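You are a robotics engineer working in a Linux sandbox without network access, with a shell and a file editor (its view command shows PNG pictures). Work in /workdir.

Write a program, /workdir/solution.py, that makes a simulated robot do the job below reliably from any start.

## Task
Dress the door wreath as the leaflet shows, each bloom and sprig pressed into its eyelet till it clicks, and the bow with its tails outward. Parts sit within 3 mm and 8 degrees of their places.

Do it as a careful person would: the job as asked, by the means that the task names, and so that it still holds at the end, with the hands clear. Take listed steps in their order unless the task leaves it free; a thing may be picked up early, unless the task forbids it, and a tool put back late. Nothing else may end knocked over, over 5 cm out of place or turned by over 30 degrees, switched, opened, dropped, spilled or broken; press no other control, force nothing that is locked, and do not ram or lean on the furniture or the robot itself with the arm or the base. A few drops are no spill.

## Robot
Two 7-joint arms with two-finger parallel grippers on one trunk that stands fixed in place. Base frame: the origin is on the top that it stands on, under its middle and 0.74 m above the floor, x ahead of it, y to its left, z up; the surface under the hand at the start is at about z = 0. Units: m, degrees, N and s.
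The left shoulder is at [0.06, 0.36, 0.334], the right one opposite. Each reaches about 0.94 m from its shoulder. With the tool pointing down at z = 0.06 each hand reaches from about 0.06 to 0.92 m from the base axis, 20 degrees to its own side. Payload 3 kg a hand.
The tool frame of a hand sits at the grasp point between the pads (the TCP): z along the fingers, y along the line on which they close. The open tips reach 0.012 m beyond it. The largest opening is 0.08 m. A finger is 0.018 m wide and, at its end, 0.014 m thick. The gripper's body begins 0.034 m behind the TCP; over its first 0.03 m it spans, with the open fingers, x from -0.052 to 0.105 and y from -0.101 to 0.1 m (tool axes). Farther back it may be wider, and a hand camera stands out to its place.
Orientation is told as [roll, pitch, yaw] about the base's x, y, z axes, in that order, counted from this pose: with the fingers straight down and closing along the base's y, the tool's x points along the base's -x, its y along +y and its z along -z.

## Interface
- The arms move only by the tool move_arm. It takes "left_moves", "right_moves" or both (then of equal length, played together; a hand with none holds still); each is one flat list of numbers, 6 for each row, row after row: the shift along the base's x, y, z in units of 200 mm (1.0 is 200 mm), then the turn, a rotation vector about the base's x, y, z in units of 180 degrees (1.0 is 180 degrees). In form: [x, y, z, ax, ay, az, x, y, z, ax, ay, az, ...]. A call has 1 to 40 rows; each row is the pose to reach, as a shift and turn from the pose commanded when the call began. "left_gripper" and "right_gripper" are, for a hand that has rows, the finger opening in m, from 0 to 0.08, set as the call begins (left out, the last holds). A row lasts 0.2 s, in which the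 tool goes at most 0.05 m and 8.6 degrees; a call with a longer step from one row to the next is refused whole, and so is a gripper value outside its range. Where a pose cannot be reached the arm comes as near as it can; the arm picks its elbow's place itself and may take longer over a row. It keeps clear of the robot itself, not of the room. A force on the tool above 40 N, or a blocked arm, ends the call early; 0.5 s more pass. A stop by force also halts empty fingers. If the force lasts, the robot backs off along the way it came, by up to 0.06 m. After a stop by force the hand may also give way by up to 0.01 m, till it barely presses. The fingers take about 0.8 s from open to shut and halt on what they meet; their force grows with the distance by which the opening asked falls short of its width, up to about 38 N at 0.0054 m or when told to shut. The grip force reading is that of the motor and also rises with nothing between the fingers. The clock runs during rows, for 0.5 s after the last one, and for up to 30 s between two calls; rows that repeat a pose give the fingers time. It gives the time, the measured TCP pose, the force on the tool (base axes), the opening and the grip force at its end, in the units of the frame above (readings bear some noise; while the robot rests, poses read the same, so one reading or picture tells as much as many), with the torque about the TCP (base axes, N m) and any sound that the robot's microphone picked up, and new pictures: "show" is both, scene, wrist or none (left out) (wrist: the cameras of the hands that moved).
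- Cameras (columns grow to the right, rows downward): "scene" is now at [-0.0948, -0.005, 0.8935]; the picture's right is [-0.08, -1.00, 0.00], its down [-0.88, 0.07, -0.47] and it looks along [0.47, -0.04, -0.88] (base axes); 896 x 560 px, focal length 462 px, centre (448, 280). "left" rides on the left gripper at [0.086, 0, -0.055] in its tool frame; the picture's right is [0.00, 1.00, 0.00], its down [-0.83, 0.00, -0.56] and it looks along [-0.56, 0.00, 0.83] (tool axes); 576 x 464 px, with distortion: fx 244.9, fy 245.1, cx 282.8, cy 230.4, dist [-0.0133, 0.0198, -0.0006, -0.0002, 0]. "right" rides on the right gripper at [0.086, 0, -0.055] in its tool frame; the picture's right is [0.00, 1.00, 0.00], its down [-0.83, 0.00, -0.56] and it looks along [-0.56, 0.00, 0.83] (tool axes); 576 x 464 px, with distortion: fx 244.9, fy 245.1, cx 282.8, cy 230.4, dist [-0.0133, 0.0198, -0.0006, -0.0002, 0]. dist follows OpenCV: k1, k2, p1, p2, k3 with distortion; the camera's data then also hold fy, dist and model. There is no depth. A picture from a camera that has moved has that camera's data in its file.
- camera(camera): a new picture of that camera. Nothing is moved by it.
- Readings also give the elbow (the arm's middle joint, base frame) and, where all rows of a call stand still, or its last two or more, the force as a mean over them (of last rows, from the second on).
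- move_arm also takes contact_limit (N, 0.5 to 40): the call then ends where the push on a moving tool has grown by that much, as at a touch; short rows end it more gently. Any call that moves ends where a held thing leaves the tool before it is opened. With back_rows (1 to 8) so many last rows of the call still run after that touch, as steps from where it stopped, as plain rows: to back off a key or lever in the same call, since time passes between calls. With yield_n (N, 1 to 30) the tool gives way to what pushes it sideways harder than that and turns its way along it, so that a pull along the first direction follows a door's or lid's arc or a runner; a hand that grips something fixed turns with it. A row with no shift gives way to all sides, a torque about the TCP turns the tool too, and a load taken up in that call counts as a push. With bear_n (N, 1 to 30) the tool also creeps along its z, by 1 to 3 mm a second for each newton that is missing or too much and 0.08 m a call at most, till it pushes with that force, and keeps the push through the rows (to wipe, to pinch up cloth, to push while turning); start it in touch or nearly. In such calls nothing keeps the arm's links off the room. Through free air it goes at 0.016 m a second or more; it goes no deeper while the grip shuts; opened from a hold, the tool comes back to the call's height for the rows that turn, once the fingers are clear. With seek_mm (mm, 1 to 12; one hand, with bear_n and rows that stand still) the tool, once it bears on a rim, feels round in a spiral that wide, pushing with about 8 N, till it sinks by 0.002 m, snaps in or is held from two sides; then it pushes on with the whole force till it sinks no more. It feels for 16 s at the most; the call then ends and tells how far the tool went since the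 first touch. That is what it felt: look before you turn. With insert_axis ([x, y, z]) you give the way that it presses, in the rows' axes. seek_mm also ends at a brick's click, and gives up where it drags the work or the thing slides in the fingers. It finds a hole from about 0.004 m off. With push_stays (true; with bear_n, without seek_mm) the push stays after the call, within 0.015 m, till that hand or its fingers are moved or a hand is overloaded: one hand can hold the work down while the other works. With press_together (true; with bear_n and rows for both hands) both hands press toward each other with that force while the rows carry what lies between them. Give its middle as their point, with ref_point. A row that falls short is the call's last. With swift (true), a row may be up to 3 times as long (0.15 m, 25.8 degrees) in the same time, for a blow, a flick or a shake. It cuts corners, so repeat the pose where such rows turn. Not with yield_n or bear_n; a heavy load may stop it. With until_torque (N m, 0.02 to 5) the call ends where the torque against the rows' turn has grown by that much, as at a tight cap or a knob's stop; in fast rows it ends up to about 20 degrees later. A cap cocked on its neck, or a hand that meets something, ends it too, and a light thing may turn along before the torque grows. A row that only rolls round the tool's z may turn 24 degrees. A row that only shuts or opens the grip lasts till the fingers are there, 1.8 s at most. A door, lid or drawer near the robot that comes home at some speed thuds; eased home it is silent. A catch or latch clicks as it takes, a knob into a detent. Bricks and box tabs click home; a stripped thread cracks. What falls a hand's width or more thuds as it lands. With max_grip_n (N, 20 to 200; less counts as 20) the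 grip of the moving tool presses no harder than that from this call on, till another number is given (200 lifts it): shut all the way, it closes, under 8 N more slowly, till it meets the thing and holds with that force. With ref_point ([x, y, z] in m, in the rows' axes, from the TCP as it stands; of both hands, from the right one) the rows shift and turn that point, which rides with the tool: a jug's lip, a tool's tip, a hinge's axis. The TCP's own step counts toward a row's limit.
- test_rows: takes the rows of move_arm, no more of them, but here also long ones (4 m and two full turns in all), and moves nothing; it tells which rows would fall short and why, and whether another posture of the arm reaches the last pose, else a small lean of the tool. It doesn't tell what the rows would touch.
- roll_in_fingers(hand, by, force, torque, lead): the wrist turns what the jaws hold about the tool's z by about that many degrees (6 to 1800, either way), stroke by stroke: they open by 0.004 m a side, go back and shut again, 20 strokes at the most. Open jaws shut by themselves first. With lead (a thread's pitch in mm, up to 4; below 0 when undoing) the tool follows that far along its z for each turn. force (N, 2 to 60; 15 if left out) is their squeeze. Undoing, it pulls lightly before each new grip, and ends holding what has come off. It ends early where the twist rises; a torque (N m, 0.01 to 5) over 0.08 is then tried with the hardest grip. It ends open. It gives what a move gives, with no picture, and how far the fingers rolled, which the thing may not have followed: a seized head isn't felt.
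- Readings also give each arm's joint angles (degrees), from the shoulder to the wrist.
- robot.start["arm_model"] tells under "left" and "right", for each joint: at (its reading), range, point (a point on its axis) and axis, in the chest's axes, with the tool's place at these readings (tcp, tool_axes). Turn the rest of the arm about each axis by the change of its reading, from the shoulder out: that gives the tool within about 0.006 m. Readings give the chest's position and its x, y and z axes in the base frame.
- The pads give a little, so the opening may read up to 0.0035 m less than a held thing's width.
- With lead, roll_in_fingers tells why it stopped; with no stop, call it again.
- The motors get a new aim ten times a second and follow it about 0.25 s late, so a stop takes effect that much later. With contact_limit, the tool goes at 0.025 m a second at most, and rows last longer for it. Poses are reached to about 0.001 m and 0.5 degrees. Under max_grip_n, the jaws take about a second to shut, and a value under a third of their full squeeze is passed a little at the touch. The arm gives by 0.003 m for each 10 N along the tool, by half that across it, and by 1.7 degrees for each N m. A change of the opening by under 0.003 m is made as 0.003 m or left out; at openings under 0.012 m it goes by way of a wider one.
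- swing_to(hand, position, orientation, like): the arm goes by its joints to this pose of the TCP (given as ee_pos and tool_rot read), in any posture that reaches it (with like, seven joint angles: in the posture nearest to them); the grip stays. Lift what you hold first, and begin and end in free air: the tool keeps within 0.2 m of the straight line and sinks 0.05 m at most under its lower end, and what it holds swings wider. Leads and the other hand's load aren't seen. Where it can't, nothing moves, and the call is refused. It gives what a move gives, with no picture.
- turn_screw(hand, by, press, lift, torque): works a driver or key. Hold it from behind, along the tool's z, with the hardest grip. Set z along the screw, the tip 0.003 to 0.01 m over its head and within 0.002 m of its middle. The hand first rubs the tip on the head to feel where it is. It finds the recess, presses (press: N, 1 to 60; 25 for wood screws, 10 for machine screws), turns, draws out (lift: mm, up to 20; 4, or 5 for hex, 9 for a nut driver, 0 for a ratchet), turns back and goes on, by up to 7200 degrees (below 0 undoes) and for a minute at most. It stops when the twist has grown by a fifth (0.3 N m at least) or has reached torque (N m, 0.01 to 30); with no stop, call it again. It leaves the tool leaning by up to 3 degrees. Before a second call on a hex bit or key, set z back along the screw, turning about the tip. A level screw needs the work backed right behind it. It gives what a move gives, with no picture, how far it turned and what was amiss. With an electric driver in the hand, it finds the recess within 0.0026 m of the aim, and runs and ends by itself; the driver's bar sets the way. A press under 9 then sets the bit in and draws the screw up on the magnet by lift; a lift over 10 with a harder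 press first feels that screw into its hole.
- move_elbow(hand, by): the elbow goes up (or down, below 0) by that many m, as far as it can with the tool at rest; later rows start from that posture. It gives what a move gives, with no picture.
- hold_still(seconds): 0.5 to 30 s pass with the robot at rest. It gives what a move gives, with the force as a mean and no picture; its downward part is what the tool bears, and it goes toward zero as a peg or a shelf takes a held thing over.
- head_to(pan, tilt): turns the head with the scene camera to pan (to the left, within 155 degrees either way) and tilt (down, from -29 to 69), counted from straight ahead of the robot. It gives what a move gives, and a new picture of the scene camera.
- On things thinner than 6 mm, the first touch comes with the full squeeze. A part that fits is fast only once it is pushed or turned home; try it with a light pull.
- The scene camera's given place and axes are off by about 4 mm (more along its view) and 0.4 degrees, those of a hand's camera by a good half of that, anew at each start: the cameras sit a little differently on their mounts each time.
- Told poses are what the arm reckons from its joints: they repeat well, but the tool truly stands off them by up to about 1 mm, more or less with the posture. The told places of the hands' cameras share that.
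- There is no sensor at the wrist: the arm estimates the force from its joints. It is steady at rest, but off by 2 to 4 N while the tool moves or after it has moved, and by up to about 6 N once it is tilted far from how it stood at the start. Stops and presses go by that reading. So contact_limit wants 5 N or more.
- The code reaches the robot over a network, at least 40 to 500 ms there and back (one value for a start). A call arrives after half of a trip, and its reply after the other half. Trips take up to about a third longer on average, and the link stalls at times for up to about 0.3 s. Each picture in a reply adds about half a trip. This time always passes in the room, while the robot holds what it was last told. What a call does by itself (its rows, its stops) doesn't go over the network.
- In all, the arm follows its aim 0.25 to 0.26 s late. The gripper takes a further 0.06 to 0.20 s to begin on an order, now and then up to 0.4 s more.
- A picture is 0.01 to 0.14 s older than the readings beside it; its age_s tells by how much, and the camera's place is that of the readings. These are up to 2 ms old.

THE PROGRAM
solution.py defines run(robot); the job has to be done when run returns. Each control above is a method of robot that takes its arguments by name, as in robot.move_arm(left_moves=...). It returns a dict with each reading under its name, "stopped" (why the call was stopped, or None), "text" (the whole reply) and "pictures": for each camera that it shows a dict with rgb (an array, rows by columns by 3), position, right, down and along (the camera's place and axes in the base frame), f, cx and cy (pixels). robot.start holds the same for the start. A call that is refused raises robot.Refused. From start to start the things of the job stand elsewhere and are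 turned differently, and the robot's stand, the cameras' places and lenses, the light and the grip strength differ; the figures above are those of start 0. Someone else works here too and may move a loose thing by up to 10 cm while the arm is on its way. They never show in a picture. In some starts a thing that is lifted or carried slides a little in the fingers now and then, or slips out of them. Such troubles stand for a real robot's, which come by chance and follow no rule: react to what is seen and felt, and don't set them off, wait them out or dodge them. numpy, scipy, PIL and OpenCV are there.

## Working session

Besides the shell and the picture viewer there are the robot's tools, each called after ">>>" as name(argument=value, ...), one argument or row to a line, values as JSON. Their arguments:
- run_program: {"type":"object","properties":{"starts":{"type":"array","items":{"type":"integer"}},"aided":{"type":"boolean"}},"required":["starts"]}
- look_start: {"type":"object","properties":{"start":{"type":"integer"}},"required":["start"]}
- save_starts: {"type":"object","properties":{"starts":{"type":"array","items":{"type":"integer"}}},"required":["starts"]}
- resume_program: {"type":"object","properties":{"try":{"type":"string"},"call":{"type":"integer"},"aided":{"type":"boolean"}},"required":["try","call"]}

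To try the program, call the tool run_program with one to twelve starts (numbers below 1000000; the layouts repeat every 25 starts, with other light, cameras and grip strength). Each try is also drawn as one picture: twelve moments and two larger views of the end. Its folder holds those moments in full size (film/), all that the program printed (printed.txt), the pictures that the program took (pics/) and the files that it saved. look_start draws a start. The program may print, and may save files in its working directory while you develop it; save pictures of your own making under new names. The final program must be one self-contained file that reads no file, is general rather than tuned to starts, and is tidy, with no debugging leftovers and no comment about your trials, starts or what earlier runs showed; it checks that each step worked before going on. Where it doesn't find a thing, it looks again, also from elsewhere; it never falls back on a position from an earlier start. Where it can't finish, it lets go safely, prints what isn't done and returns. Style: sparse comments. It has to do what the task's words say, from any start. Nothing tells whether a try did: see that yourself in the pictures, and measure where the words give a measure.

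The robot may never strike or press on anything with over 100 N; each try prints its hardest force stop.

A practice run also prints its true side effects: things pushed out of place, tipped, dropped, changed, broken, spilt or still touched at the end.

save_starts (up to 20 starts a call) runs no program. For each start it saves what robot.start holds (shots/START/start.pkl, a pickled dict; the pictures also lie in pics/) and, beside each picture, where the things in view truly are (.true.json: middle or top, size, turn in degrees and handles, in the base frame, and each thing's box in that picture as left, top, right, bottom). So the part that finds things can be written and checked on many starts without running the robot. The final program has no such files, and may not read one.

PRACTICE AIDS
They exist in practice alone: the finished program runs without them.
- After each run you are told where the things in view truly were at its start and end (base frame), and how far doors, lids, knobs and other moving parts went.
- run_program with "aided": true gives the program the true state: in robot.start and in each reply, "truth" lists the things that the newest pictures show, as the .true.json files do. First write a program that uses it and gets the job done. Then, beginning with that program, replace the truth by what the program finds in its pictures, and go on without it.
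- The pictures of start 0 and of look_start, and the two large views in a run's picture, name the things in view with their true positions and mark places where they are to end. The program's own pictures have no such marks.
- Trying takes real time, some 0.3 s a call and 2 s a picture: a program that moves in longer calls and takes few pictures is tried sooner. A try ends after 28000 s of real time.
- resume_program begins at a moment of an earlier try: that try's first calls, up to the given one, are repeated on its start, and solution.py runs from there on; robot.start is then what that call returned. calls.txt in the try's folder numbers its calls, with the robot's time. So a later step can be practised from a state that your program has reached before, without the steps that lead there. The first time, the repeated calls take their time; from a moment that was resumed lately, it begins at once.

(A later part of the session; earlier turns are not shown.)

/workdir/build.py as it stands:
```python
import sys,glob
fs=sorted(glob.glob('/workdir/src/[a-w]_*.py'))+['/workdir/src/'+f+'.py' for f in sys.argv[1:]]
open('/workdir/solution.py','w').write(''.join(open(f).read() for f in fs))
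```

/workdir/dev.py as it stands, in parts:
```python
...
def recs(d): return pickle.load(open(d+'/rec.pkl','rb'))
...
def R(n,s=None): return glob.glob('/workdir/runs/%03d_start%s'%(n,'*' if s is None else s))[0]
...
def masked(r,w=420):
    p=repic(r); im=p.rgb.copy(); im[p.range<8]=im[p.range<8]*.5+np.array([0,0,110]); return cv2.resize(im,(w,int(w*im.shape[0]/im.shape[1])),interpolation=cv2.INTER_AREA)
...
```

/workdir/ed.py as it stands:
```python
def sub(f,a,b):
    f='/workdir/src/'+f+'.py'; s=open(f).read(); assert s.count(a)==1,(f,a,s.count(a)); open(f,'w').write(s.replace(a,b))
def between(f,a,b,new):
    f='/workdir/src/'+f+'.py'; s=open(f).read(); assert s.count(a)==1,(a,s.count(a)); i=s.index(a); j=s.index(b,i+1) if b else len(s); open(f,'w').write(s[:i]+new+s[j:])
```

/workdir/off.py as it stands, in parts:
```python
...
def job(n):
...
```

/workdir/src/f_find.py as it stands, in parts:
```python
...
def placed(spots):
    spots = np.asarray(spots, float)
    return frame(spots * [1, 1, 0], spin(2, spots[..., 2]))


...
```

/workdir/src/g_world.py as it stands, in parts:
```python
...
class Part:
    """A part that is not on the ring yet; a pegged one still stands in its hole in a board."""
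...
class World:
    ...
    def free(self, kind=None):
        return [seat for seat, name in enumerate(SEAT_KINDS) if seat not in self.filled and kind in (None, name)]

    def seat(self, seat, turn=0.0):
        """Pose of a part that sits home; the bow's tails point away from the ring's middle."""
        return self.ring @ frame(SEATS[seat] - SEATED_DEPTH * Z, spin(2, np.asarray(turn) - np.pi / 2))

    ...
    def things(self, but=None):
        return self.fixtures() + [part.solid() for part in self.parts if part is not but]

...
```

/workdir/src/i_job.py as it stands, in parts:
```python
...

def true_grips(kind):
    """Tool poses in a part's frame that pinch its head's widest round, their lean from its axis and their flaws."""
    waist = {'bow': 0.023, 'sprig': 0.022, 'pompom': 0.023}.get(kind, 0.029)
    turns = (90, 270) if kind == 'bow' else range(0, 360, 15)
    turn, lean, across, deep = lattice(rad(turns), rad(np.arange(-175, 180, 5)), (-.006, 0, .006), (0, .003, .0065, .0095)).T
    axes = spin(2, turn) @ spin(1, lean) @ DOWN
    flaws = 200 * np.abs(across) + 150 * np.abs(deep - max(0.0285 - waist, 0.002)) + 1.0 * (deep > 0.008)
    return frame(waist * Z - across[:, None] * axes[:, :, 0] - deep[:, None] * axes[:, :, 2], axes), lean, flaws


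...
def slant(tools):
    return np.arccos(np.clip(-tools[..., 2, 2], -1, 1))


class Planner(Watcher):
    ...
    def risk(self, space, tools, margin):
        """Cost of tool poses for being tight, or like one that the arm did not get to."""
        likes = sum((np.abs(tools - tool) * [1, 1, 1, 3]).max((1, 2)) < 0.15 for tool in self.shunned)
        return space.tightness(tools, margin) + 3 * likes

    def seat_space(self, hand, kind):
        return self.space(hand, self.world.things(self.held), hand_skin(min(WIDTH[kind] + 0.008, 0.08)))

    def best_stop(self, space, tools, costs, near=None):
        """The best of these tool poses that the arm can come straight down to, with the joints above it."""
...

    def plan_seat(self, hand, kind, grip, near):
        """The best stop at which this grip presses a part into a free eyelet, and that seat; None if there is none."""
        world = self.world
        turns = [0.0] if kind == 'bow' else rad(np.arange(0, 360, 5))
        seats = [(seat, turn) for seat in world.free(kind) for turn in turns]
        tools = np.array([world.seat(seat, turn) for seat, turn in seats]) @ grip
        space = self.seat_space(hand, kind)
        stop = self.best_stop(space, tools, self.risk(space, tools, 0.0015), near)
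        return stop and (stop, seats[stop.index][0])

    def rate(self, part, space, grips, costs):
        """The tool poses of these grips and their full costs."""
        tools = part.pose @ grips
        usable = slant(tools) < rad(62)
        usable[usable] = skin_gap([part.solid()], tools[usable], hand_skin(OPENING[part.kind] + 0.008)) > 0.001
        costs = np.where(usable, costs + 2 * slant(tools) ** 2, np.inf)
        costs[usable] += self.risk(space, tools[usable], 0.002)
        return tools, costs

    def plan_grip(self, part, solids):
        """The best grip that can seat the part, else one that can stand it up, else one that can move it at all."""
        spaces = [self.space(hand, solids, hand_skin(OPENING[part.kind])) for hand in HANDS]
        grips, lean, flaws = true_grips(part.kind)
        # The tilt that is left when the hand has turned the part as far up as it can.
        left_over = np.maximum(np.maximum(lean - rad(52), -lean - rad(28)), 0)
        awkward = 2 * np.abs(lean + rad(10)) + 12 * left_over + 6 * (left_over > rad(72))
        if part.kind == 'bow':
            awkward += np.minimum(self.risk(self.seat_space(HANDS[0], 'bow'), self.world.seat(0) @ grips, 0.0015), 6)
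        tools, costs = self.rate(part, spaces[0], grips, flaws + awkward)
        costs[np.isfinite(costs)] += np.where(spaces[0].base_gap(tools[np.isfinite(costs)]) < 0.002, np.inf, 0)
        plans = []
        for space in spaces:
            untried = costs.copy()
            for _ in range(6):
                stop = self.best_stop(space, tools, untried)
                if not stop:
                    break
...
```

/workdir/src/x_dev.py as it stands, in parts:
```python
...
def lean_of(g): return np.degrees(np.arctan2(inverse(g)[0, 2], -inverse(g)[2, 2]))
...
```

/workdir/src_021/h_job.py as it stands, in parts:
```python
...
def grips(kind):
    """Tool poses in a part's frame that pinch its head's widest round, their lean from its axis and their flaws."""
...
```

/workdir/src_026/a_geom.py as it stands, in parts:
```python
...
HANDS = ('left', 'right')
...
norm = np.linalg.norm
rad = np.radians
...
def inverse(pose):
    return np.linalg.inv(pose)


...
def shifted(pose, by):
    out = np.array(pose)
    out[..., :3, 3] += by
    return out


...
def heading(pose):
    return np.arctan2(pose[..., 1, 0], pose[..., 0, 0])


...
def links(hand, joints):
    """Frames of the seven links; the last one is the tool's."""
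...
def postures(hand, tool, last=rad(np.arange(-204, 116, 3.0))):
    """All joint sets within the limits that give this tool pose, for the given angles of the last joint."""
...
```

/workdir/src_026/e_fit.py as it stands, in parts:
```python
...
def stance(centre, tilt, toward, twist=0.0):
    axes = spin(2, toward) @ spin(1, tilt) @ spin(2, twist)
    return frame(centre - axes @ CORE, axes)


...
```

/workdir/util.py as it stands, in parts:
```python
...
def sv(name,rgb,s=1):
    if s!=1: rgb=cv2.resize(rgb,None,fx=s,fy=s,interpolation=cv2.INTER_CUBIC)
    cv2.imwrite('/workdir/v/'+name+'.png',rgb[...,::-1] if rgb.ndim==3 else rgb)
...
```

```bash
cd /workdir; cat src/x_dev.py; cat K; cat m.py; cat off.py; ./S 28
```

```text
import pickle, time, traceback
np.set_printoptions(linewidth=200, suppress=True, precision=4)
class Spy:
    def __init__(s, robot):
        s.r = robot; s.start = robot.start; s.Refused = robot.Refused; s.log = []; s.tag = ''; s.last = robot.start; s.n = 0
    def __getattr__(s, name):
        f = getattr(s.r, name)
        def call(**k):
            s.n += 1
            try:
                o = f(**k)
            except s.Refused as x:
                LOG('   #%d REFUSED' % s.n, name, x, np.round(k.get('like', 0))); raise
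            ex = [l for l in o['text'].split('\n') if not l.startswith(('time', 'left_', 'right_', 'chest', 'head pan', 'left joints', 'right joints', 'every row', 'stops so far'))]
            if ex and ex != ['heard: snap']: LOG('   #%d !' % s.n, name, [e[:150] for e in ex])
            if 'time' in o: s.last = o
            return o
        return call
LOGF = open('dev.txt', 'w')
def LOG(*a): print(*a, file=LOGF, flush=True)
REC = []
def mm(v): return np.round(np.asarray(v) * 1e3, 1)
def wrap(cls, name, after):
    f = getattr(cls, name)
    def g(self, *a, **k):
        t = time.process_time(); before = getattr(self, 'grip', None), getattr(getattr(self, 'world', 0), 'ring', None)
        try: out = f(self, *a, **k)
        except Setback as x:
            if not hasattr(x, 'told'): x.told = LOG('#%d t%.0f %s: Setback %s' % (self.robot.n, self.robot.last['time'], name, x))
            raise
        s = after(self, out, before, *a)
        if s: LOG('#%d t%.0f %s (%.1fs) %s' % (self.robot.n, self.robot.last['time'], name, time.process_time() - t, s))
        return out
    setattr(cls, name, g)
def near_truth(J, p):
    T = [t for t in J.robot.last.get('truth', []) if not any(k in t['name'] for k in ('ring', 'board', 'leaflet'))]
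    return min(T, key=lambda t: norm(t['centre'] - p)) if T else None
MID = {'bow': (0, .012, .0155), 'red rose': (0, 0, .0205), 'pink rose': (0, 0, .0205), 'sprig': (0, 0, .0185), 'pompom': (0, 0, .0185)}
def versus(J, part):
    c = carry(part.pose, [MID[part.kind]])[0]; t = near_truth(J, c)
    return 'tilt %.0f' % np.degrees(leaning(part.pose)) + (' /%d err %s' % (t['tilt'], mm(c - t['centre'])) if t and norm(c - t['centre']) < .03 else '')
_pic = Watcher.picture
def picture(self, camera, reply=None, whole=False):
    p = _pic(self, camera, reply, whole); o = reply or self.arms.reply
    p.id = len(REC); d = o['pictures'][camera]
    REC.append(dict(n=self.robot.n, camera=camera, data={**d, 'rgb': cv2.imencode('.png', d['rgb'])[1]}, pose=p.pose, wood=p.wood, range=cv2.imencode('.png', np.uint16(np.maximum(p.range, 0) * 1000))[1],
                    tool=self.arms.tool(camera) if camera in HANDS else None, width=self.arms.width(camera) if camera in HANDS else None, truth=o.get('truth'), notes=[]))
    return p
Watcher.picture = picture
def a_measure(J, out, b, pictures, part):
    REC[pictures[-1].id]['notes'].append(('measure', part.kind, part.pose, [p.id for p in pictures]))
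    return '%s %s at %s fits %s pic %d' % (part.kind, versus(J, part), mm(part.centre).astype(int), np.round(out, 2), pictures[-1].id)
def a_feel(J, out, b, picture):
    g, g0 = inverse(J.grip), inverse(b[0]); REC[picture.id]['notes'].append(('feel', J.held.kind, J.held.pose, J.arms.tool(J.hand) @ g0))
    return '%s tip moved %s core %s turn %.1f fit %.2f w %.1f pic %d' % (versus(J, J.held), mm((g - g0)[:3, 3]), mm(core(g) - core(g0)), np.degrees(np.arccos(min(1, g[:3, 2] @ g0[:3, 2]))), out, J.arms.width(J.hand) * 1e3, picture.id)
wrap(Job, 'measure', a_measure); wrap(Job, 'feel', a_feel)
wrap(Job, 'check_ring', lambda J, o, b, p, seat=0: 'n %s seat %d moved %s' % (o, seat, mm(carry(J.world.ring, SEATS)[seat, :2] - carry(b[1], SEATS)[seat, :2])))
wrap(Job, 'calibrate', lambda J, o, b: 'leaflet %s ring %s x %s px %.2f n %d' % (mm(J.world.leaflet[:2, 3]), mm(J.world.ring[:2, 3]), mm(o.x), np.median(np.abs(o.fun[12:])), len(o.fun) // 2 - 6))
wrap(Job, 'survey', lambda J, o, b, *a: 'ring %s %.1f ' % (mm(J.world.ring[:2, 3]), np.degrees(heading(J.world.ring))) + ' '.join('%s%s' % (p.kind[:3], mm(p.centre[:2]).astype(int)) for p in J.world.parts if not on_board(J.world.boards, p.centre, -.012)) + ' n=%d' % len(J.world.parts))
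def lean_of(g): return np.degrees(np.arctan2(inverse(g)[0, 2], -inverse(g)[2, 2]))
wrap(Job, 'plan_grip', lambda J, o, b, part, s: 'none' if not o else '%s lean %.0f slant %.0f cost %.1f q %s' % (o.hand + ' ROUGH' * (not o.true), lean_of(o.grip), np.degrees(slant(o.stop.tool)), o.stop.cost, np.degrees(o.stop.joints).astype(int)))
wrap(Job, 'enter', lambda J, o, b, stop, seat: '%s seat %d depth %.1f cost %.1f slant %.0f' % (o, seat, J.depth() * 1e3, stop.cost, np.degrees(slant(stop.tool))))
wrap(Job, 'press', lambda J, o, b, seat: 'seat %d %s %s' % (seat, SEAT_KINDS[seat], '==========' if o else 'NO CLICK'))
wrap(Job, 'fit_next', lambda *a: '')
wrap(Job, 'make_room', lambda *a: 'done')
wrap(Job, 'set_down', lambda J, o, b, *a: 'at %s tilt %.0f' % (mm(J.world.parts[-1].centre), np.degrees(leaning(J.world.parts[-1].pose))))
_go = Arms.go
def go(self, hand, *goals, **k):
    a = self.aim[hand]; ok = _go(self, hand, *goals, **k)
    if k.get('contact_limit') in (7, 26, 6, 30) or 'bear_n' in k or not ok:
        LOG('      go %s ok %s off %s F %s %s' % ({x: k[x] for x in ('contact_limit', 'seek_mm') if x in k}, ok, mm(self.tool(hand)[:3, 3] - (goals[-1] if goals else a)[:3, 3]), self.force(hand), 'snap' * ('snap' in self.reply['text'])))
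    return ok
Arms.go = go
JOBS = []
wrap(Job, 'prepare', lambda J, o, b: JOBS.append(J))
_run = run
def run(robot):
    r = Spy(robot)
    try: _run(r)
    except Exception: LOG(traceback.format_exc()); print(traceback.format_exc()[-600:])
    try:
        J = JOBS[0]; J.survey(); o = r.head_to(pan=0, tilt=65); rows = []
        ring = [t for t in o.get('truth', []) if 'ring' in t['name']]
        if ring:
            F = frame(np.array(ring[0]['centre']) * [1, 1, 0], J.world.ring[:3, :3]); S = carry(F, SEATS)
            for t in o['truth']:
                d = norm(S[:, :2] - t['centre'][:2], axis=1)
                if d.min() < .02: rows.append('%d:%s z%.0f t%d' % (d.argmin(), t['name'].split()[-1][:3], t['centre'][2] * 1e3, t['tilt']))
        LOG('FINAL', len(J.world.filled), ' '.join(sorted(rows, key=lambda r: int(r.split(':')[0]))))
    except Exception: LOG(traceback.format_exc())
    LOG('END t', r.last['time'], 'calls', r.n)
    pickle.dump(REC, open('rec.pkl', 'wb'))
#!/bin/bash
# K run start from to : compact log between call numbers
./L $1 $2 | awk -v a=$3 -v b=$4 '{ if (match($0,/^ *#[0-9]+/)) { s=substr($0,RSTART,RLENGTH); gsub(/[ #]/,"",s); n=s+0 } if (n>=a && n<=b) print }' | grep -v "${X:-REFUSED}" | sed -E 's/ \([0-9.]+s\)//; s/ t[0-9]+ / /; s/tip moved \[[^]]*\] core \[[^]]*\] //; s/ q \[.*//; s/\[ +/[/g; s/ +/ /g; s/; the commanded pose.*//; s/.contact_limit.: //'
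from off import *
allfits=pickle.load(open('/workdir/fits.pkl','rb'))
for n in map(int,sys.argv[1:]):
  G,J,T=job(n); globals().update({k:v for k,v in G.items() if k[0]!='_' and k not in('run',)}); W=J.world; m=J.robot.r
  fits=[f for f in allfits if f[0].endswith('start%d'%n)]
  for kind in ORDER:
    for part in sorted([p for p in W.parts if p.kind==kind],key=lambda p:not on_board(W.boards,p.centre,-.012)):
      f=[f for f in fits if norm(core(f[3])-part.centre)<.03 and (f[1]['tilt']>10 or kind=='bow')]
      ob=on_board(W.boards,part.centre,-.012)
      if ob and kind!='bow': W.parts.remove(part); W.filled.add(W.free(kind)[0]); continue
      tr=min(T,key=lambda t:norm(t['centre']-part.centre)); c=np.array(tr['centre']) if norm(tr['centre']-part.centre)<.03 else part.centre
      part.pose=f[0][3] if f else stance(c*[1,1,0]+[0,0,.025+.006*ob],0,0,np.pi/2*(kind=='bow'))
      if f and kind=='pompom': part.pose=stance(c*[1,1,0]+[0,0,.018],rad(49),np.arctan2(f[0][3][1,2],f[0][3][0,2]))
      if not ob: part.pose[2,3]-=carry(part.pose,OUTLINE[kind])[:,2].min()
      part.place(part.pose); t0=time.time()
      s='%d %s %s t%.0f: '%(n,kind[:4],np.round(part.centre[:2],2),np.degrees(leaning(part.pose))); easy=False
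      try:
        pg=J.plan_grip(part,W.things(part))
        if not pg: s+='BLOCKED '; pg=J.plan_grip(part,W.fixtures())
        if not pg: raise Setback('out of reach')
        hand,grip,stop=pg.hand,pg.grip,pg.stop; s+='ROUGH '*(not pg.true)+'%s lean %.0f sl %.0f c %.1f'%(hand[0],lean_of(grip),np.degrees(slant(stop.tool)),stop.cost)
        J.travel(hand,stop.joints); J.held,J.grip=part,grip; W.parts.remove(part)
        pl=pg.true and J.plan_seat(hand,kind,grip,stop.joints)
        if pl: J.travel(hand,pl[0].joints); W.filled.add(pl[1]); s+=' seat %.1f'%pl[0].cost; easy=stop.cost<6
        else:
            m.o[hand+'_grip_width']=.035; J.arms.reply=m.o; J.lift=lambda:0; J.set_down(); W.parts.remove(part); W.filled.add(W.free(kind)[0]); s+=' down %s tilt %.0f'%(np.round(part.centre[:2],2),np.degrees(leaning(part.pose)))
        J.held=None
      except Setback as x:
        s+=' !!! %s'%x; J.held=None; W.filled.add(W.free(kind)[0])
        if part in W.parts: W.parts.remove(part)
      if not easy: print(s,'%.1fs'%(time.time()-t0),flush=True)
import runpy,sys,time,os,pickle,glob
from mock import Mock
from util import log
import numpy as np
def job(n):
    d=os.getcwd(); os.chdir('/tmp'); G=runpy.run_path('/workdir/solution.py'); os.chdir(d)
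    G=G['run'].__globals__
    L=log(glob.glob(f'/workdir/runs/01[67]_start{n}')[0]); T=list({tuple(t['centre']):t for _,o in L for t in o['truth']}.values())
    m=Mock(G,n); J=G['Job'](G['Spy'](m))
    o=dict(L[1][1]); o['pictures']={**o['pictures'],**L[0][1]['pictures']}; m.o=o; J.arms.reply=o
    J.rest={h:J.arms.joints(h) for h in G['HANDS']}; J.arms.aim={h:J.arms.tool(h) for h in G['HANDS']}
    J.survey(); W=J.world
    W.ring=G['find_ring']([J.picture(c) for c in ('scene','left','right')],set(),W.ring,np.pi)[0]
    return G,J,T
== 028_start25 17 seated; seeks 0; downs 2; refused 1; END t 805.9 calls 474
== 028_start29 17 seated; seeks 3; downs 1; refused 0; END t 747.7 calls 439
== 028_start32 17 seated; seeks 1; downs 0; refused 2; END t 808.1 calls 421
== 028_start36 17 seated; seeks 3; downs 2; refused 2; END t 873.1 calls 517
#162 t303 fit_next: Setback the left hand does not get down to the sprig
== 028_start44 17 seated; seeks 3; downs 3; refused 1; END t 909.5 calls 493
== 028_start45 17 seated; seeks 1; downs 1; refused 2; END t 745.0 calls 449
== 028_start46 17 seated; seeks 1; downs 20; refused 6; END t 2103.8 calls 989
#275 t605 fit_next: Setback the sprig does not go in
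#414 t913 fit_next: Setback the sprig does not go in
#552 t1226 fit_next: Setback the sprig does not go in
== 028_start47 17 seated; seeks 0; downs 1; refused 3; END t 852.3 calls 437
== 028_start48 17 seated; seeks 3; downs 1; refused 0; END t 720.0 calls 433
== 028_start49 17 seated; seeks 2; downs 3; refused 5; END t 824.5 calls 509
#287 t482 fit_next: Setback the right arm refused its way
== 028_start55 17 seated; seeks 1; downs 3; refused 9; END t 1135.2 calls 559
#331 t677 measure: Setback the pompom is not where it was seen
== 028_start68 17 seated; seeks 3; downs 1; refused 0; END t 783.4 calls 446
```

```bash
cd /workdir; X="REFUSED" ./K 28 49 270 292; echo ------; X="REFUSED" ./K 28 36 148 166; echo ------; X="REFUSED" ./K 28 55 315 345
```

```text
#271 enter True seat 15 depth 3.6 cost 1.7 slant 10
 go {26} ok True off [0. 0.1 7. ] F [-6.3 0.4 21.2] snap
#276 check_ring n 5 seat 15 moved [-0.1 -0.2]
#276 press seat 15 red rose ==========
#278 measure pompom tilt 0 /0 err [0.1 -0.4 -0.5] at [166 -407 25] fits [0.84] pic 83
#278 plan_grip right ROUGH lean 51 slant 51 cost 8.3
#287 fit_next: Setback the right arm refused its way
------
#152 check_ring n 8 seat 9 moved [0.1 -0.1]
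#152 press seat 9 sprig ==========
#152 plan_grip left lean -10 slant 10 cost 2.6
#159 measure sprig tilt 0 /0 err [-0.3 -0.5 -0.5] at [285 -436 31] fits [0.81] pic 45
 #160 ! test_rows ['left hand would fall short: row 17 (row 17: the arm is stretched; short by 0.006 m and 0.0 degrees; no clear posture reaches the last pose from here
 #161 ! test_rows ['left hand would fall short: row 14, 15, 16, 17 (row 14: the arm is stretched; short by 0.006 m and 0.0 degrees; no clear posture reaches the last po
 #162 ! test_rows ['left hand would fall short: row 13, 14, 15, 16, 17, 18 (row 13: the arm is stretched; short by 0.006 m and 0.0 degrees; no clear posture reaches the
#162 fit_next: Setback the left hand does not get down to the sprig
------
#315 feel tilt 3 /3 err [0.2 -0.1 -0.7] turn 2.6 fit 0.75 w 36.9 pic 87
#318 feel tilt 1 /0 err [0.6 -0.6 -0.4] turn 0.9 fit 0.68 w 36.9 pic 88
#318 check_ring n 2 seat 14 moved [1.4 -1.6]
#319 feel tilt 2 /1 err [0.3 0.1 0.1] turn 1.5 fit 0.56 w 36.9 pic 89
#319 check_ring n 1 seat 14 moved [0.2 0.2]
 go {7} ok True off [0.3 -0.6 0.8] F [-0.2 1. 3.9] 
#321 enter True seat 14 depth 3.7 cost 1.8 slant 10
 go {26} ok True off [0. -0.3 6.6] F [-7.1 -2.1 19.5] snap
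#326 check_ring n 2 seat 14 moved [0.7 -1.1]
#326 press seat 14 pompom ==========
#328 measure pompom tilt 0 /0 err [1.2 -0.4 -0.5] at [129 -490 25] fits [0.81] pic 91
#328 plan_grip right lean -15 slant 15 cost 3.9
#331 measure: Setback the pompom is not where it was seen
#342 check_ring n 6 seat 0 moved [-1.6 0.5]
#345 survey ring [300.3 -230.8] 179.6 pin[130 -576] pom[72 -534] n=7
```

```bash
cd /workdir; ./L 28 49 | awk '/#278 t/,/#330 /' | cut -c1-260 | head -40; echo -----; ./L 28 55 | awk '/#328 t/,/#372 /' | cut -c1-240 | head -30; ls runs/028_start55/ ; cat dev.py
```

```text
#278 t473 measure (0.3s) pompom tilt 0 /0 err [ 0.1 -0.4 -0.5] at [ 166 -407   25] fits [0.84] pic 83
#278 t473 plan_grip (1.5s) right ROUGH lean 51 slant 51 cost 8.3 q [-22  -5 -15 171   7  64  14]
   #279 REFUSED swing_to it found no way there; nothing moved [-22.  -6. -16. 172.   7.  64.  15.]
   #281 REFUSED swing_to it found no way there; nothing moved [-22.  -6. -16. 172.   7.  64.  15.]
   #283 REFUSED swing_to it found no way there; nothing moved [-22.  -6. -16. 172.   7.  64.  15.]
   #285 REFUSED swing_to it found no way there; nothing moved [-22.  -6. -16. 172.   7.  64.  15.]
   #287 REFUSED swing_to it found no way there; nothing moved [-22.  -6. -16. 172.   7.  64.  15.]
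#287 t482 fit_next: Setback the right arm refused its way
#295 t496 check_ring (0.0s) n 7 seat 0 moved [-0.1 -0.5]
#297 t499 survey (4.4s) ring [ 338.7 -186.4] 177.5 pin[ 190 -536] pom[ 166 -407] pom[94 54] n=8
#302 t510 measure (0.4s) pompom tilt 0 /0 err [-0.1  0.6 -0.6] at [90 52 24] fits [0.82 0.76] pic 90
#302 t510 plan_grip (0.8s) left lean -20 slant 20 cost 3.3 q [-30  29  91 167 -26  26 -95]
#305 t518 measure (0.6s) pompom tilt 0 /0 err [ 0.3  0.7 -0.6] at [91 52 24] fits [0.81 0.77 0.77] pic 91
#307 t520 measure (0.8s) pompom tilt 1 /0 err [ 0.6  1.  -0.6] at [91 53 24] fits [0.8  0.77 0.77 0.71] pic 92
#312 t527 feel (0.0s) tilt 2 /2 err [ 0.1  0.2 -0.6] tip moved [-0.1 -1.  -0.3] core [ 0.  -0.4 -0.3] turn 1.3 fit 0.55 w 36.5 pic 93
#315 t530 feel (0.0s) tilt 2 /1 err [ 0.3  0.3 -1. ] tip moved [-0.   0.7  1. ] core [ 0.  -0.2  1. ] turn 1.9 fit 0.74 w 36.5 pic 94
#315 t530 check_ring (0.0s) n 4 seat 6 moved [0.1 0.8]
#316 t531 feel (0.0s) tilt 0 /2 err [-0.2  0.7  0.5] tip moved [ 0.  -0.3 -0.7] core [-0.  -0.2 -0.7] turn 0.3 fit 0.63 w 36.5 pic 95
#316 t531 check_ring (0.0s) n 4 seat 6 moved [-0.  -0.2]
      go {'contact_limit': 7} ok True off [ 0.2 -0.6  1.5] F [ 0.8 -1.5  3.1] 
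#318 t533 enter (0.2s) True seat 6 depth 3.0 cost 2.2 slant 20
      go {'contact_limit': 26} ok True off [0.  0.2 7.1] F [-5.2  5.9 22. ] snap
#323 t539 check_ring (0.0s) n 3 seat 6 moved [-0.   0.1]
#323 t539 press (0.1s) seat 6 pompom ==========
#323 t539 plan_grip (1.1s) left lean -10 slant 10 cost 2.0 q [ 85   6 -33 156  -2   8  25]
#326 t546 measure (0.0s) pompom tilt 0 /0 err [-0.4 -0.2 -0.6] at [328  27  30] fits [0.83] pic 97
#328 t548 measure (0.0s) pompom tilt 0 /0 err [-0.3 -0.3 -0.7] at [328  27  30] fits [0.83 0.89] pic 98
#333 t554 feel (0.0s) tilt 1 /1 err [-0.3 -0.5 -0.8] tip moved [-0.1 -0.4 -0.4] core [-0.  -0.2 -0.5] turn 0.5 fit 0.75 w 36.5 pic 99
#336 t558 feel (0.1s) tilt 1 /1 err [-0.3  0.3  0.1] tip moved [-0.  -0.1  0.4] core [0.  0.1 0.4] turn 0.7 fit 0.68 w 36.9 pic 100
#336 t558 check_ring (0.0s) n 4 seat 5 moved [ 0.1 -0.6]
#337 t559 feel (0.1s) tilt 0 /0 err [-0.2 -0.1 -1.6] tip moved [-0.1 -0.1  1.3] core [ 0.  -0.2  1.3] turn 0.2 fit 0.64 w 36.9 pic 101
#337 t559 check_ring (0.0s) n 0 seat 5 moved [0. 0.]
      go {'contact_limit': 7} ok True off [0.1 0.2 0.6] F [-0.6 -0.2  2.9] 
#339 t561 enter (0.3s) True seat 5 depth 3.9 cost 2.1 slant 9
      go {'contact_limit': 26} ok True off [ 0.  -0.4  5.3] F [-1.7  5.5 11. ] snap
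#344 t567 check_ring (0.0s) n 4 seat 5 moved [-0.2  0. ]
#344 t567 press (0.1s) seat 5 pompom ==========
#344 t567 plan_grip (0.9s) right lean -10 slant 10 cost 2.2 q [ -55   -6   25  164   14   30 -164]
#349 t580 measure (0.0s) pompom tilt 0 /0 err [ 0.1 -0.1 -0.5] at [ 329 -522   31] fits [0.9] pic 103
#351 t581 measure (0.1s) pompom tilt 0 /0 err [ 0.  -0.1 -0.6] at [ 329 -522   30] fits [0.9  0.88] pic 104
-----
#328 t667 measure (0.2s) pompom tilt 0 /0 err [ 1.2 -0.4 -0.5] at [ 129 -490   25] fits [0.81] pic 91
#328 t667 plan_grip (1.3s) right lean -15 slant 15 cost 3.9 q [-103    9   51  161  160  -28   13]
#331 t677 measure: Setback the pompom is not where it was seen
#342 t703 check_ring (0.0s) n 6 seat 0 moved [-1.6  0.5]
#345 t709 survey (4.9s) ring [ 300.3 -230.8] 179.6 pin[ 130 -576] pom[  72 -534] n=7
   #348 REFUSED swing_to it found no way there; nothing moved [ 29. -58.   8. 125.   2.  80. -18.]
   #350 REFUSED swing_to it found no way there; nothing moved [ 29. -58.   8. 125.   2.  80. -18.]
#360 t744 measure (0.4s) pompom tilt 48 /48 err [ 1.4  1.1 -0.7] at [  65 -536   17] fits [0.81 0.71] pic 99
#360 t744 plan_grip (2.4s) right ROUGH lean -7 slant 40 cost 4.8 q [-125   -9   23  171   26   56    5]
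#364 t759 measure (0.7s) pompom tilt 48 /48 err [ 1.   1.2 -0.3] at [  64 -535   18] fits [0.8  0.73 0.73] pic 100
#366 t762 measure (0.9s) pompom tilt 48 /48 err [0.8 1.1 0.5] at [  64 -536   18] fits [0.8  0.72 0.73 0.74] pic 101
#371 t772 feel (0.1s) tilt 48 /49 err [0.  0.8 1.4] tip moved [-0.2 -1.8 -1. ] core [-0.  -1.6 -1. ] turn 0.6 fit 0.77 w 36.9 pic 102
   #373 REFUSED swing_to it found no way there; nothing moved [  41.   15.   10.  147.  145.  -31. -100.]
   #375 REFUSED swing_to it found no way there; nothing moved [  41.   15.   10.  147.  145.  -31. -100.]
      go {'contact_limit': 6} ok False off [-0.   0.3  2.7] F [0.7 0.4 0.6] 
#383 t794 set_down (1.4s) at [ 300.  -223.7   25.7] tilt 0
#390 t813 measure (0.4s) pompom tilt 0 /0 err [ 0.5 -0.1 -0.7] at [ 302 -223   24] fits [0.81 0.82] pic 105
#390 t813 plan_grip (1.4s) left lean -10 slant 10 cost 1.2 q [ 68  29  -1 116   8  24 -27]
#392 t821 measure (0.6s) pompom tilt 0 /0 err [ 0.1  0.2 -0.7] at [ 302 -222   24] fits [0.81 0.81 0.78] pic 106
#394 t824 measure (0.7s) pompom tilt 0 /0 err [-0.2  0.4 -0.7] at [ 301 -222   24] fits [0.82 0.8  0.79 0.78] pic 107
#399 t833 feel (0.1s) tilt 1 /1 err [-0.3  0.7 -1.3] tip moved [-0.2  0.3  0.3] core [ 0.  -0.1  0.3] turn 1.0 fit 0.80 w 36.9 pic 108
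#402 t837 feel (0.1s) tilt 1 /1 err [ 0.1  0.5 -0.9] tip moved [-0.1 -0.1  0. ] core [ 0.   0.3 -0. ] turn 1.1 fit 0.68 w 36.9 pic 109
#402 t837 check_ring (0.0s) n 2 seat 13 moved [-0.7 -0.8]
#403 t839 feel (0.1s) tilt 1 /1 err [ 0.6  0.8 -0.9] tip moved [-0.1 -0.3  0.1] core [0.  0.  0.1] turn 0.7 fit 0.60 w 36.9 pic 110
#403 t839 check_ring (0.0s) n 1 seat 13 moved [0.2 0.2]
      go {'contact_limit': 7} ok True off [-0.1 -0.3  1.3] F [-0.9  1.1  4. ] 
#405 t842 enter (0.3s) True seat 13 depth 3.2 cost 1.6 slant 10
      go {'contact_limit': 26} ok True off [0.3 0.  6.1] F [-3.4  6.2 13.4] snap
#410 t850 check_ring (0.0s) n 1 seat 13 moved [-0.4 -1.4]
#410 t850 press (0.1s) seat 13 pompom ==========
calls.txt
dev.txt
film
film.png
pics
printed.txt
rec.pkl
solution.py
from util import *
import glob
def load(*names):
    G={}
    for n in names: exec(compile(open(f'/workdir/src/{n}.py').read(),n,'exec'),G)
    return G
G=load('a_geom','b_space','c_arms',*[f[13:-3] for f in sorted(glob.glob('/workdir/src/[d-w]_*.py'))]); globals().update({k:v for k,v in G.items() if not k.startswith('__')})
np.set_printoptions(linewidth=200, suppress=True, precision=4)
MOUNT = frame((0.0856, 0, -0.0548), [[0, -0.8267, -0.5626], [1, 0, 0], [0, -0.5626, 0.8267]])
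def tool_of(o,h): return frame(o[h+'_ee_pos'],Rotation.from_euler('xyz',o[h+'_tool_rot'],degrees=True).as_matrix()@DOWN)
def pic(o,h,wood=None):
    p=o['pictures'][h]
    pose=frame(p['position'],np.stack([p['right'],p['down'],p['along']],1)) if h=='scene' else tool_of(o,h)@MOUNT
    cov=robot_covers({k:rad(o[k+'_joint angles']) for k in HANDS},{k:o[k+'_grip_width'] for k in HANDS},h)
    if h!='scene': cov+=finger_covers(tool_of(o,h),o[h+'_grip_width'])
    P=Picture(p,pose,cov,wood); P.rgb=p['rgb']; return P
def rgbat(p,pts): return cv2.remap(p.rgb,p.pixels(pts).astype(np.float32),None,cv2.INTER_LINEAR)
def survey(L): return {'scene':pic(L[0][1],'scene'),'left':pic(L[1][1],'left'),'right':pic(L[1][1],'right')}
def truths(L):
    s={}
    for _,o in L:
        for t in o.get('truth',[]): s[tuple(t['centre'])]=t
    return list(s.values())
def u8(x,s=255): 
    x=np.clip(np.nan_to_num(x)*s,0,255).astype(np.uint8); return x if x.ndim==3 else np.dstack([x]*3)
def kind_of(t,p):
    n=t['name']
    if 'rose' not in n: return [k for k in ('bow','sprig','pompom') if k in n][0]
    g=np.arange(-8,9)*.001; T=p.sample(np.array(t['centre'])+g[None,:,None]*p.pose[:3,0]*1.6+g[:,None,None]*p.pose[:3,1]*1.6)[0]
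    return 'red rose' if np.nanpercentile(hue(T),70)>1.45 else 'pink rose'
def show(p,s,pose,n=130):
    steps=(np.arange(-s.half,s.half)+.5)/s.focal
    pts=s.eye+s.axes[:,2]+steps[None,:,None]*s.axes[:,0]+steps[:,None,None]*s.axes[:,1]
    im=rgbat(p,pts).astype(float); im=u8((im/im.max())**.8)
    im=cv2.resize(im,(n,n),interpolation=cv2.INTER_CUBIC); D=cv2.resize(s.draw(pose),(n,n)); E=cv2.resize(u8(s.seen*s.known+.3*(1-s.known)),(n,n))
    for c,col in enumerate([(255,255,0),(0,255,255),(255,255,255)]):
        cs,_=cv2.findContours((D[...,c]>.5).astype(np.uint8),cv2.RETR_LIST,cv2.CHAIN_APPROX_NONE)
        cv2.drawContours(im,cs,-1,col,1); cv2.drawContours(E,cs,-1,col,1)
    return im,E
def recs(d): return pickle.load(open(d+'/rec.pkl','rb'))
def repic(r):
    data={**r['data'],'rgb':cv2.imdecode(r['data']['rgb'],1)}
    P=Picture(data,r['pose'],[],r['wood']); P.rgb=data['rgb']
    if 'range' in r: P.range=cv2.imdecode(r['range'],-1).astype(np.float32)/1000
    elif r['tool'] is not None: P.cover(finger_covers(r['tool'],r['width']))
    return P
def R(n,s=None): return glob.glob('/workdir/runs/%03d_start%s'%(n,'*' if s is None else s))[0]
def overlay(r,n=200,note=-1,which=2):
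    p=repic(r); nt=r['notes'][note]; s=Sight(p,nt[1],core(nt[which]),.062 if nt[1]=='bow' else .044,(),.00045 if nt[0]=='feel' else .0007)
    return list(show(p,s,nt[which],n))
def masked(r,w=420):
    p=repic(r); im=p.rgb.copy(); im[p.range<8]=im[p.range<8]*.5+np.array([0,0,110]); return cv2.resize(im,(w,int(w*im.shape[0]/im.shape[1])),interpolation=cv2.INTER_AREA)
def at(rs,n): return [i for i,r in enumerate(rs) if r['n']==n]
```

```bash
cd /workdir; cat runs/028_start55/printed.txt; sed -n 325,335p runs/028_start55/calls.txt | cut -c1-250; python - <<'E'
from dev import *
rs=recs(R(28,55))
ims=[masked(rs[i],420) for i in (91,92)]
for i in (90,91,92,93,94):
    print(i,rs[i]['n'],rs[i]['camera'],[(t['name'],np.round(t['centre'],3),t['tilt']) for t in rs[i]['truth'] if t['centre'][1]<-.45 and t['centre'][0]<.2])
sv('a',np.hstack(ims))
E
```

```text
Setback: the pompom is not where it was seen
325 667.1 s move_arm
326 672.0 s swing_to
327 675.5 s swing_to
328 677.0 s move_arm
329 679.0 s move_arm
330 680.2 s move_arm
331 683.4 s swing_to
332 686.3 s swing_to
333 688.6 s swing_to
334 691.0 s swing_to
335 692.4 s head_to
90 326 right []
91 328 right [('wreath rose', array([ 0.134, -0.568,  0.021]), 0), ('pompom flower', array([ 0.128, -0.49 ,  0.019]), 0)]
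92 331 right [('wreath rose', array([ 0.134, -0.568,  0.021]), 0), ('pompom flower', array([ 0.068, -0.535,  0.014]), 48)]
93 338 scene [('wreath rose', array([ 0.134, -0.568,  0.021]), 0), ('pompom flower', array([ 0.068, -0.535,  0.014]), 48)]
94 339 left [('wreath rose', array([ 0.134, -0.568,  0.021]), 0), ('pompom flower', array([ 0.068, -0.535,  0.014]), 48)]
```

View /workdir/v/a.png

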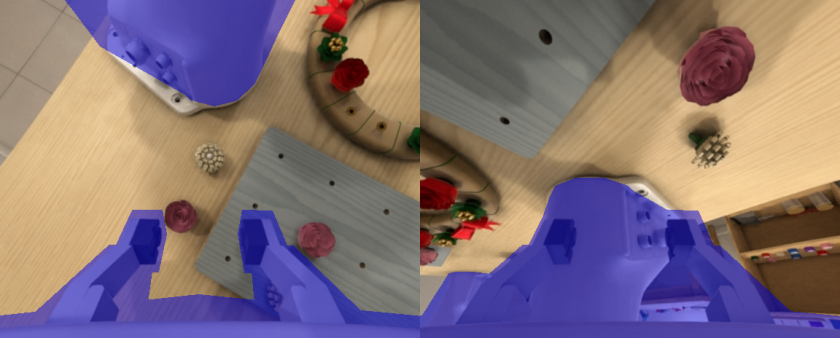

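```bash
cd /workdir; cp -r src src_028; cat > e1.py <<'E'
from ed import *
sub('i_job', '''def true_grips(kind):
    """Tool poses in a part's frame that pinch its head's widest round, their lean from its axis and their flaws."""
    waist = {'bow': 0.023, 'sprig': 0.022, 'pompom': 0.023}.get(kind, 0.029)
    turns = (90, 270) if kind == 'bow' else range(0, 360, 15)
''', '''def true_grips(kind, turns):
    """Tool poses in a part's frame that pinch its head's widest round, their lean from its axis and their flaws."""
    waist = {'bow': 0.023, 'sprig': 0.022, 'pompom': 0.023}.get(kind, 0.029)
''')
between('i_job', '    def plan_seat(self', '    def rate(self', '''    def seatings(self, kind):
        """The free seats of a kind, each with every turn that its part may have there, and the part's poses."""
        turns = [0.0] if kind == 'bow' else rad(np.arange(0, 360, 5))
        seats = [(seat, turn) for seat in self.world.free(kind) for turn in turns]
        return [seat for seat, _ in seats], np.array([self.world.seat(seat, turn) for seat, turn in seats])

    def plan_seat(self, hand, kind, grip, near):
        """The best stop at which this grip presses a part into a free eyelet, and that seat; None if there is none."""
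        (seats, poses), space = self.seatings(kind), self.seat_space(hand, kind)
        stop = self.best_stop(space, poses @ grip, self.risk(space, poses @ grip, 0.0015), near)
        return stop and (stop, seats[stop.index])

    def seat_risks(self, kind, grips):
        """For each grip, about the least risk with which it presses a part home."""
        space, risks = self.seat_space(HANDS[0], kind), np.full(len(grips), 6.0)
        for pose in np.random.default_rng(0).permutation(self.seatings(kind)[1]):
            poor = (risks > 1.2) & (slant(grips) < rad(62))
            risks[poor] = np.minimum(risks[poor], self.risk(space, pose @ grips[poor], 0.0015))
        return risks

''')
sub('i_job', '''        grips, lean, flaws = true_grips(part.kind)
''', '''        grips, lean, flaws = true_grips(part.kind, (90, 270) if part.kind == 'bow' else range(0, 360, 15))
''')
sub('i_job', '''        if part.kind == 'bow':
            awkward += np.minimum(self.risk(self.seat_space(HANDS[0], 'bow'), self.world.seat(0) @ grips, 0.0015), 6)
''', '''        distinct = grips if part.kind == 'bow' else true_grips(part.kind, [0])[0]
        awkward += np.resize(self.seat_risks(part.kind, distinct), len(grips))
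''')
E
cat ed.py; python e1.py; python build.py x_dev; sed -n '/def seatings/,/def open_spots/p' src/i_job.py | head -80; ./L 28 46 | grep -E "calibrate|survey|sprig ====|bow ====" | cut -c1-220
```

```text
def sub(f,a,b):
    f='/workdir/src/'+f+'.py'; s=open(f).read(); assert s.count(a)==1,(f,a,s.count(a)); open(f,'w').write(s.replace(a,b))
def between(f,a,b,new):
    f='/workdir/src/'+f+'.py'; s=open(f).read(); assert s.count(a)==1,(a,s.count(a)); i=s.index(a); j=s.index(b,i+1) if b else len(s); open(f,'w').write(s[:i]+new+s[j:])
    def seatings(self, kind):
        """The free seats of a kind, each with every turn that its part may have there, and the part's poses."""
        turns = [0.0] if kind == 'bow' else rad(np.arange(0, 360, 5))
        seats = [(seat, turn) for seat in self.world.free(kind) for turn in turns]
        return [seat for seat, _ in seats], np.array([self.world.seat(seat, turn) for seat, turn in seats])

    def plan_seat(self, hand, kind, grip, near):
        """The best stop at which this grip presses a part into a free eyelet, and that seat; None if there is none."""
        (seats, poses), space = self.seatings(kind), self.seat_space(hand, kind)
        stop = self.best_stop(space, poses @ grip, self.risk(space, poses @ grip, 0.0015), near)
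        return stop and (stop, seats[stop.index])

    def seat_risks(self, kind, grips):
        """For each grip, about the least risk with which it presses a part home."""
        space, risks = self.seat_space(HANDS[0], kind), np.full(len(grips), 6.0)
        for pose in np.random.default_rng(0).permutation(self.seatings(kind)[1]):
            poor = (risks > 1.2) & (slant(grips) < rad(62))
            risks[poor] = np.minimum(risks[poor], self.risk(space, pose @ grips[poor], 0.0015))
        return risks

    def rate(self, part, space, grips, costs):
        """The tool poses of these grips and their full costs."""
        tools = part.pose @ grips
        usable = slant(tools) < rad(62)
        usable[usable] = skin_gap([part.solid()], tools[usable], hand_skin(OPENING[part.kind] + 0.008)) > 0.001
        costs = np.where(usable, costs + 2 * slant(tools) ** 2, np.inf)
        costs[usable] += self.risk(space, tools[usable], 0.002)
        return tools, costs

    def plan_grip(self, part, solids):
        """The best grip that can seat the part, else one that can stand it up, else one that can move it at all."""
        spaces = [self.space(hand, solids, hand_skin(OPENING[part.kind])) for hand in HANDS]
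        grips, lean, flaws = true_grips(part.kind, (90, 270) if part.kind == 'bow' else range(0, 360, 15))
        # The tilt that is left when the hand has turned the part as far up as it can.
        left_over = np.maximum(np.maximum(lean - rad(52), -lean - rad(28)), 0)
        awkward = 2 * np.abs(lean + rad(10)) + 12 * left_over + 6 * (left_over > rad(72))
        distinct = grips if part.kind == 'bow' else true_grips(part.kind, [0])[0]
        awkward += np.resize(self.seat_risks(part.kind, distinct), len(grips))
        tools, costs = self.rate(part, spaces[0], grips, flaws + awkward)
        costs[np.isfinite(costs)] += np.where(spaces[0].base_gap(tools[np.isfinite(costs)]) < 0.002, np.inf, 0)
        plans = []
        for space in spaces:
            untried = costs.copy()
            for _ in range(6):
                stop = self.best_stop(space, tools, untried)
                if not stop:
                    break
                seat = self.plan_seat(space.hand, part.kind, grips[stop.index], stop.joints)
                plans.append(Plan(stop.cost + (seat[0].cost if seat else 12), space.hand, grips[stop.index], stop, True))
                if seat or left_over[stop.index] > rad(8):
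                    break
                same_side = (grips[:, 0, 1] * grips[stop.index, 0, 1] > 0) | (part.kind != 'bow')
                untried[(np.abs(lean - lean[stop.index]) < rad(7)) & same_side] = np.inf
        if not plans:
            grips, flaws = rough_grips(part, spaces[0])
            tools, costs = self.rate(part, spaces[0], grips, flaws)
            stops = [(space.hand, self.best_stop(space, tools, costs)) for space in spaces]
            plans = [Plan(stop.cost, hand, grips[stop.index], stop, False) for hand, stop in stops if stop]
        return min(plans, key=lambda plan: plan.cost + 0.5 * (plan.hand != self.hand), default=None)

    def open_spots(self, shun):
#8 t15 survey (3.6s) ring [ 289.8 -233.6] 0.0 spr[280 154] spr[472 142] pom[ 120 -482] pom[106  16] n=17
#25 t63 calibrate (4.6s) leaflet [ 480.1 -294.6] ring [ 298.  -226.2] x [-0.3  0.7 -2.4 -2.4 -1.4  6.2 -0.1 -0.2  0.9 -7.4 -0.1  4.6  1.   0.  -4.8] px 0.22 n 91
#58 t142 press (0.1s) seat 0 bow ==========
#85 t199 press (0.1s) seat 10 sprig ==========
#131 t299 press (0.1s) seat 9 sprig ==========
#152 t339 press (0.1s) seat 2 sprig ==========
#287 t634 survey (4.6s) ring [ 298.4 -226. ] -179.2 spr[420 247] pom[ 120 -482] pom[106  16] n=13
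#426 t941 survey (4.5s) ring [ 298.5 -225.7] -179.2 spr[360 247] pom[ 120 -482] pom[106  16] n=13
#584 t1306 survey (11.5s) ring [ 298.2 -225.7] -179.3 spr[460 248] pom[106  16] pom[ 120 -482] n=13
#676 t1507 press (0.1s) seat 1 sprig ==========
#988 t2101 survey (4.1s) ring [ 297.  -227.6] -179.6  n=0
```

```bash
cd /workdir; cat > t21.py <<'E'
from off import *
G,J,T=job(21); globals().update({k:v for k,v in G.items() if k[0]!='_' and k not in('run',)}); W=J.world; m=J.robot.r
print(W.ring[:2,3], np.degrees(heading(W.ring)))
for dx,dy in ((0,0),(-.002,-.002),(-.004,-.004),(.002,.002)):
  W.ring=placed((.2984+dx,-.226+dy,rad(-179.2))); W.filled={0,10,9,2}
  W.parts=[p for p in W.parts if p.kind not in('sprig','bow')]
  for c in ((.42,.247),(.28,.154),(.30,-.226)):
    part=Part('sprig',np.r_[c,.025]); part.pose=stance(part.centre,0,0)
    t0=time.time(); pg=J.plan_grip(part,W.things(part)); t1=time.time()
    pl=J.plan_seat(pg.hand,'sprig',pg.grip,pg.stop.joints)
    print(dx,c,pg.hand,'lean %.0f cost %.1f'%(lean_of(pg.grip),pg.cost),np.round(inverse(pg.grip)@[0,0,.022,1],4)[:3],pl and (round(pl[0].cost,1),pl[1]),'%.1fs'%(t1-t0))
E
python t21.py
```

```text
[ 0.3004 -0.2278] -178.21875
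0 (0.42, 0.247) left lean -20 cost 8.1 [0.006  0.     0.0065] (np.float64(3.3), 1) 1.2s
0 (0.28, 0.154) left lean -25 cost 10.4 [0.     0.     0.0095] (np.float64(3.6), 1) 1.3s
0 (0.3, -0.226) left lean -20 cost 7.3 [0.006  0.     0.0065] (np.float64(2.8), 1) 1.5s
-0.002 (0.42, 0.247) left lean -20 cost 8.4 [ 0.006  -0.      0.0065] (np.float64(3.7), 1) 1.3s
-0.002 (0.28, 0.154) left lean -25 cost 10.9 [0.     0.     0.0095] (np.float64(4.0), 1) 1.3s
-0.002 (0.3, -0.226) left lean -20 cost 8.0 [ 0.006  -0.      0.0065] (np.float64(3.4), 1) 2.1s
-0.004 (0.42, 0.247) left lean -25 cost 8.3 [0.006  0.     0.0065] (np.float64(3.2), 1) 1.2s
-0.004 (0.28, 0.154) left lean -25 cost 11.9 [0.     0.     0.0095] (np.float64(4.7), 1) 1.3s
-0.004 (0.3, -0.226) left lean -20 cost 9.0 [0.006  0.     0.0065] (np.float64(4.0), 1) 1.5s
0.002 (0.42, 0.247) left lean -20 cost 8.5 [-0.     -0.      0.0065] (np.float64(4.3), 1) 1.4s
0.002 (0.28, 0.154) left lean -20 cost 10.5 [0.     0.     0.0095] (np.float64(4.0), 1) 1.6s
0.002 (0.3, -0.226) left lean -20 cost 8.3 [-0.      0.      0.0065] (np.float64(4.3), 1) 2.1s
```

```bash
cd /workdir; ./L 28 36 | grep -E "^ *#(152|159|16[0-2]) " | cut -c1-330; grep -h "plan_grip" runs/02[5-8]*/dev.txt | sed -E 's/.* q \[//; s/\]//' | awk '{print $4}' | sort -n | head -30 | tr '\n' ' '; grep -h -c stretched runs/02[0-8]*/dev.txt | tr '\n' ' '
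```

```text
#152 t282 check_ring (0.0s) n 8 seat 9 moved [ 0.1 -0.1]
#152 t282 press (0.1s) seat 9 sprig ==========
#152 t282 plan_grip (2.2s) left lean -10 slant 10 cost 2.6 q [ 57  71  33  45 -27  62 -40]
#159 t303 measure (0.0s) sprig tilt 0 /0 err [-0.3 -0.5 -0.5] at [ 285 -436   31] fits [0.81] pic 45
   #160 ! test_rows ['left hand would fall short: row 17 (row 17: the arm is stretched; short by 0.006 m and 0.0 degrees; no clear posture reaches the last pose from here
   #161 ! test_rows ['left hand would fall short: row 14, 15, 16, 17 (row 14: the arm is stretched; short by 0.006 m and 0.0 degrees; no clear posture reaches the last po
   #162 ! test_rows ['left hand would fall short: row 13, 14, 15, 16, 17, 18 (row 13: the arm is stretched; short by 0.006 m and 0.0 degrees; no clear posture reaches the
#162 t303 fit_next: Setback the left hand does not get down to the sprig
(1.6s) Setback Setback Setback Setback Setback Setback Setback 43 44 44 45 45 45 46 46 46 46 47 47 47 47 47 48 48 48 48 49 49 50 0 0 0 0 0 0 0 0 0 0 0 0 0 0 0 0 0 0 0 0 0 0 0 0 0 0 0 0 0 0 0 0 0 0 0 0 0 0 0 0 0 0 0 0 0 0 3 0 0 0 0 0 0 0 0 
```

```bash
cd /workdir; python - <<'E'
from dev import *
q=rad([57,71,33,45,-27,62,-40]); T=links('left',q)[6]; print(T[:3,3])
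for dz in (0,.01,.02,.03,.045,.06,.075):
    p=postures('left',shifted(T,-dz*Z),q[6]+rad(np.arange(-24,24.1,1)))
    i=norm(p-q,axis=1).argmin() if len(p) else None
    print(dz, len(p) and np.degrees(p[i]).round(), len(p) and np.degrees(p[:,3].max()).round())
E
grep -h "plan_grip" runs/02[0-8]*/dev.txt | grep " q " | sed -E 's/.* q \[//; s/\]//' | awk '$4<50{print}' | sort -k4 -n | head -12
```

```text
[ 0.3051 -0.427   0.1192]
0 [ 57.  71.  33.  45. -27.  62. -40.] 46.0
0.01 [ 57.  72.  33.  45. -28.  61. -40.] 46.0
0.02 [ 57.  73.  33.  44. -28.  61. -40.] 45.0
0.03 [ 57.  75.  34.  43. -29.  61. -40.] 44.0
0.045 [ 59.  76.  31.  42. -26.  60. -41.] 43.0
0.06 [ 59.  78.  33.  40. -28.  59. -41.] 41.0
0.075 [ 60.  80.  31.  37. -27.  59. -42.] 38.0
66 69 -1 43  0 57  6
 65  69   9  44 -10  51   4
66 68  0 44 -4 57 24
  57   68    1   45  -17   64 -114
 57  71  33  45 -27  62 -40
 68  69   4  45 -17  47  34
  64   68   10   46   -9   55 -188
 63  67   1  46   2  57 -27
 63  69  15  46 -15  44   1
 67  69   6  46 -12  45  16
 60  66  19  47 -19  71  29
 61  65   4  47   0  66 -87
```

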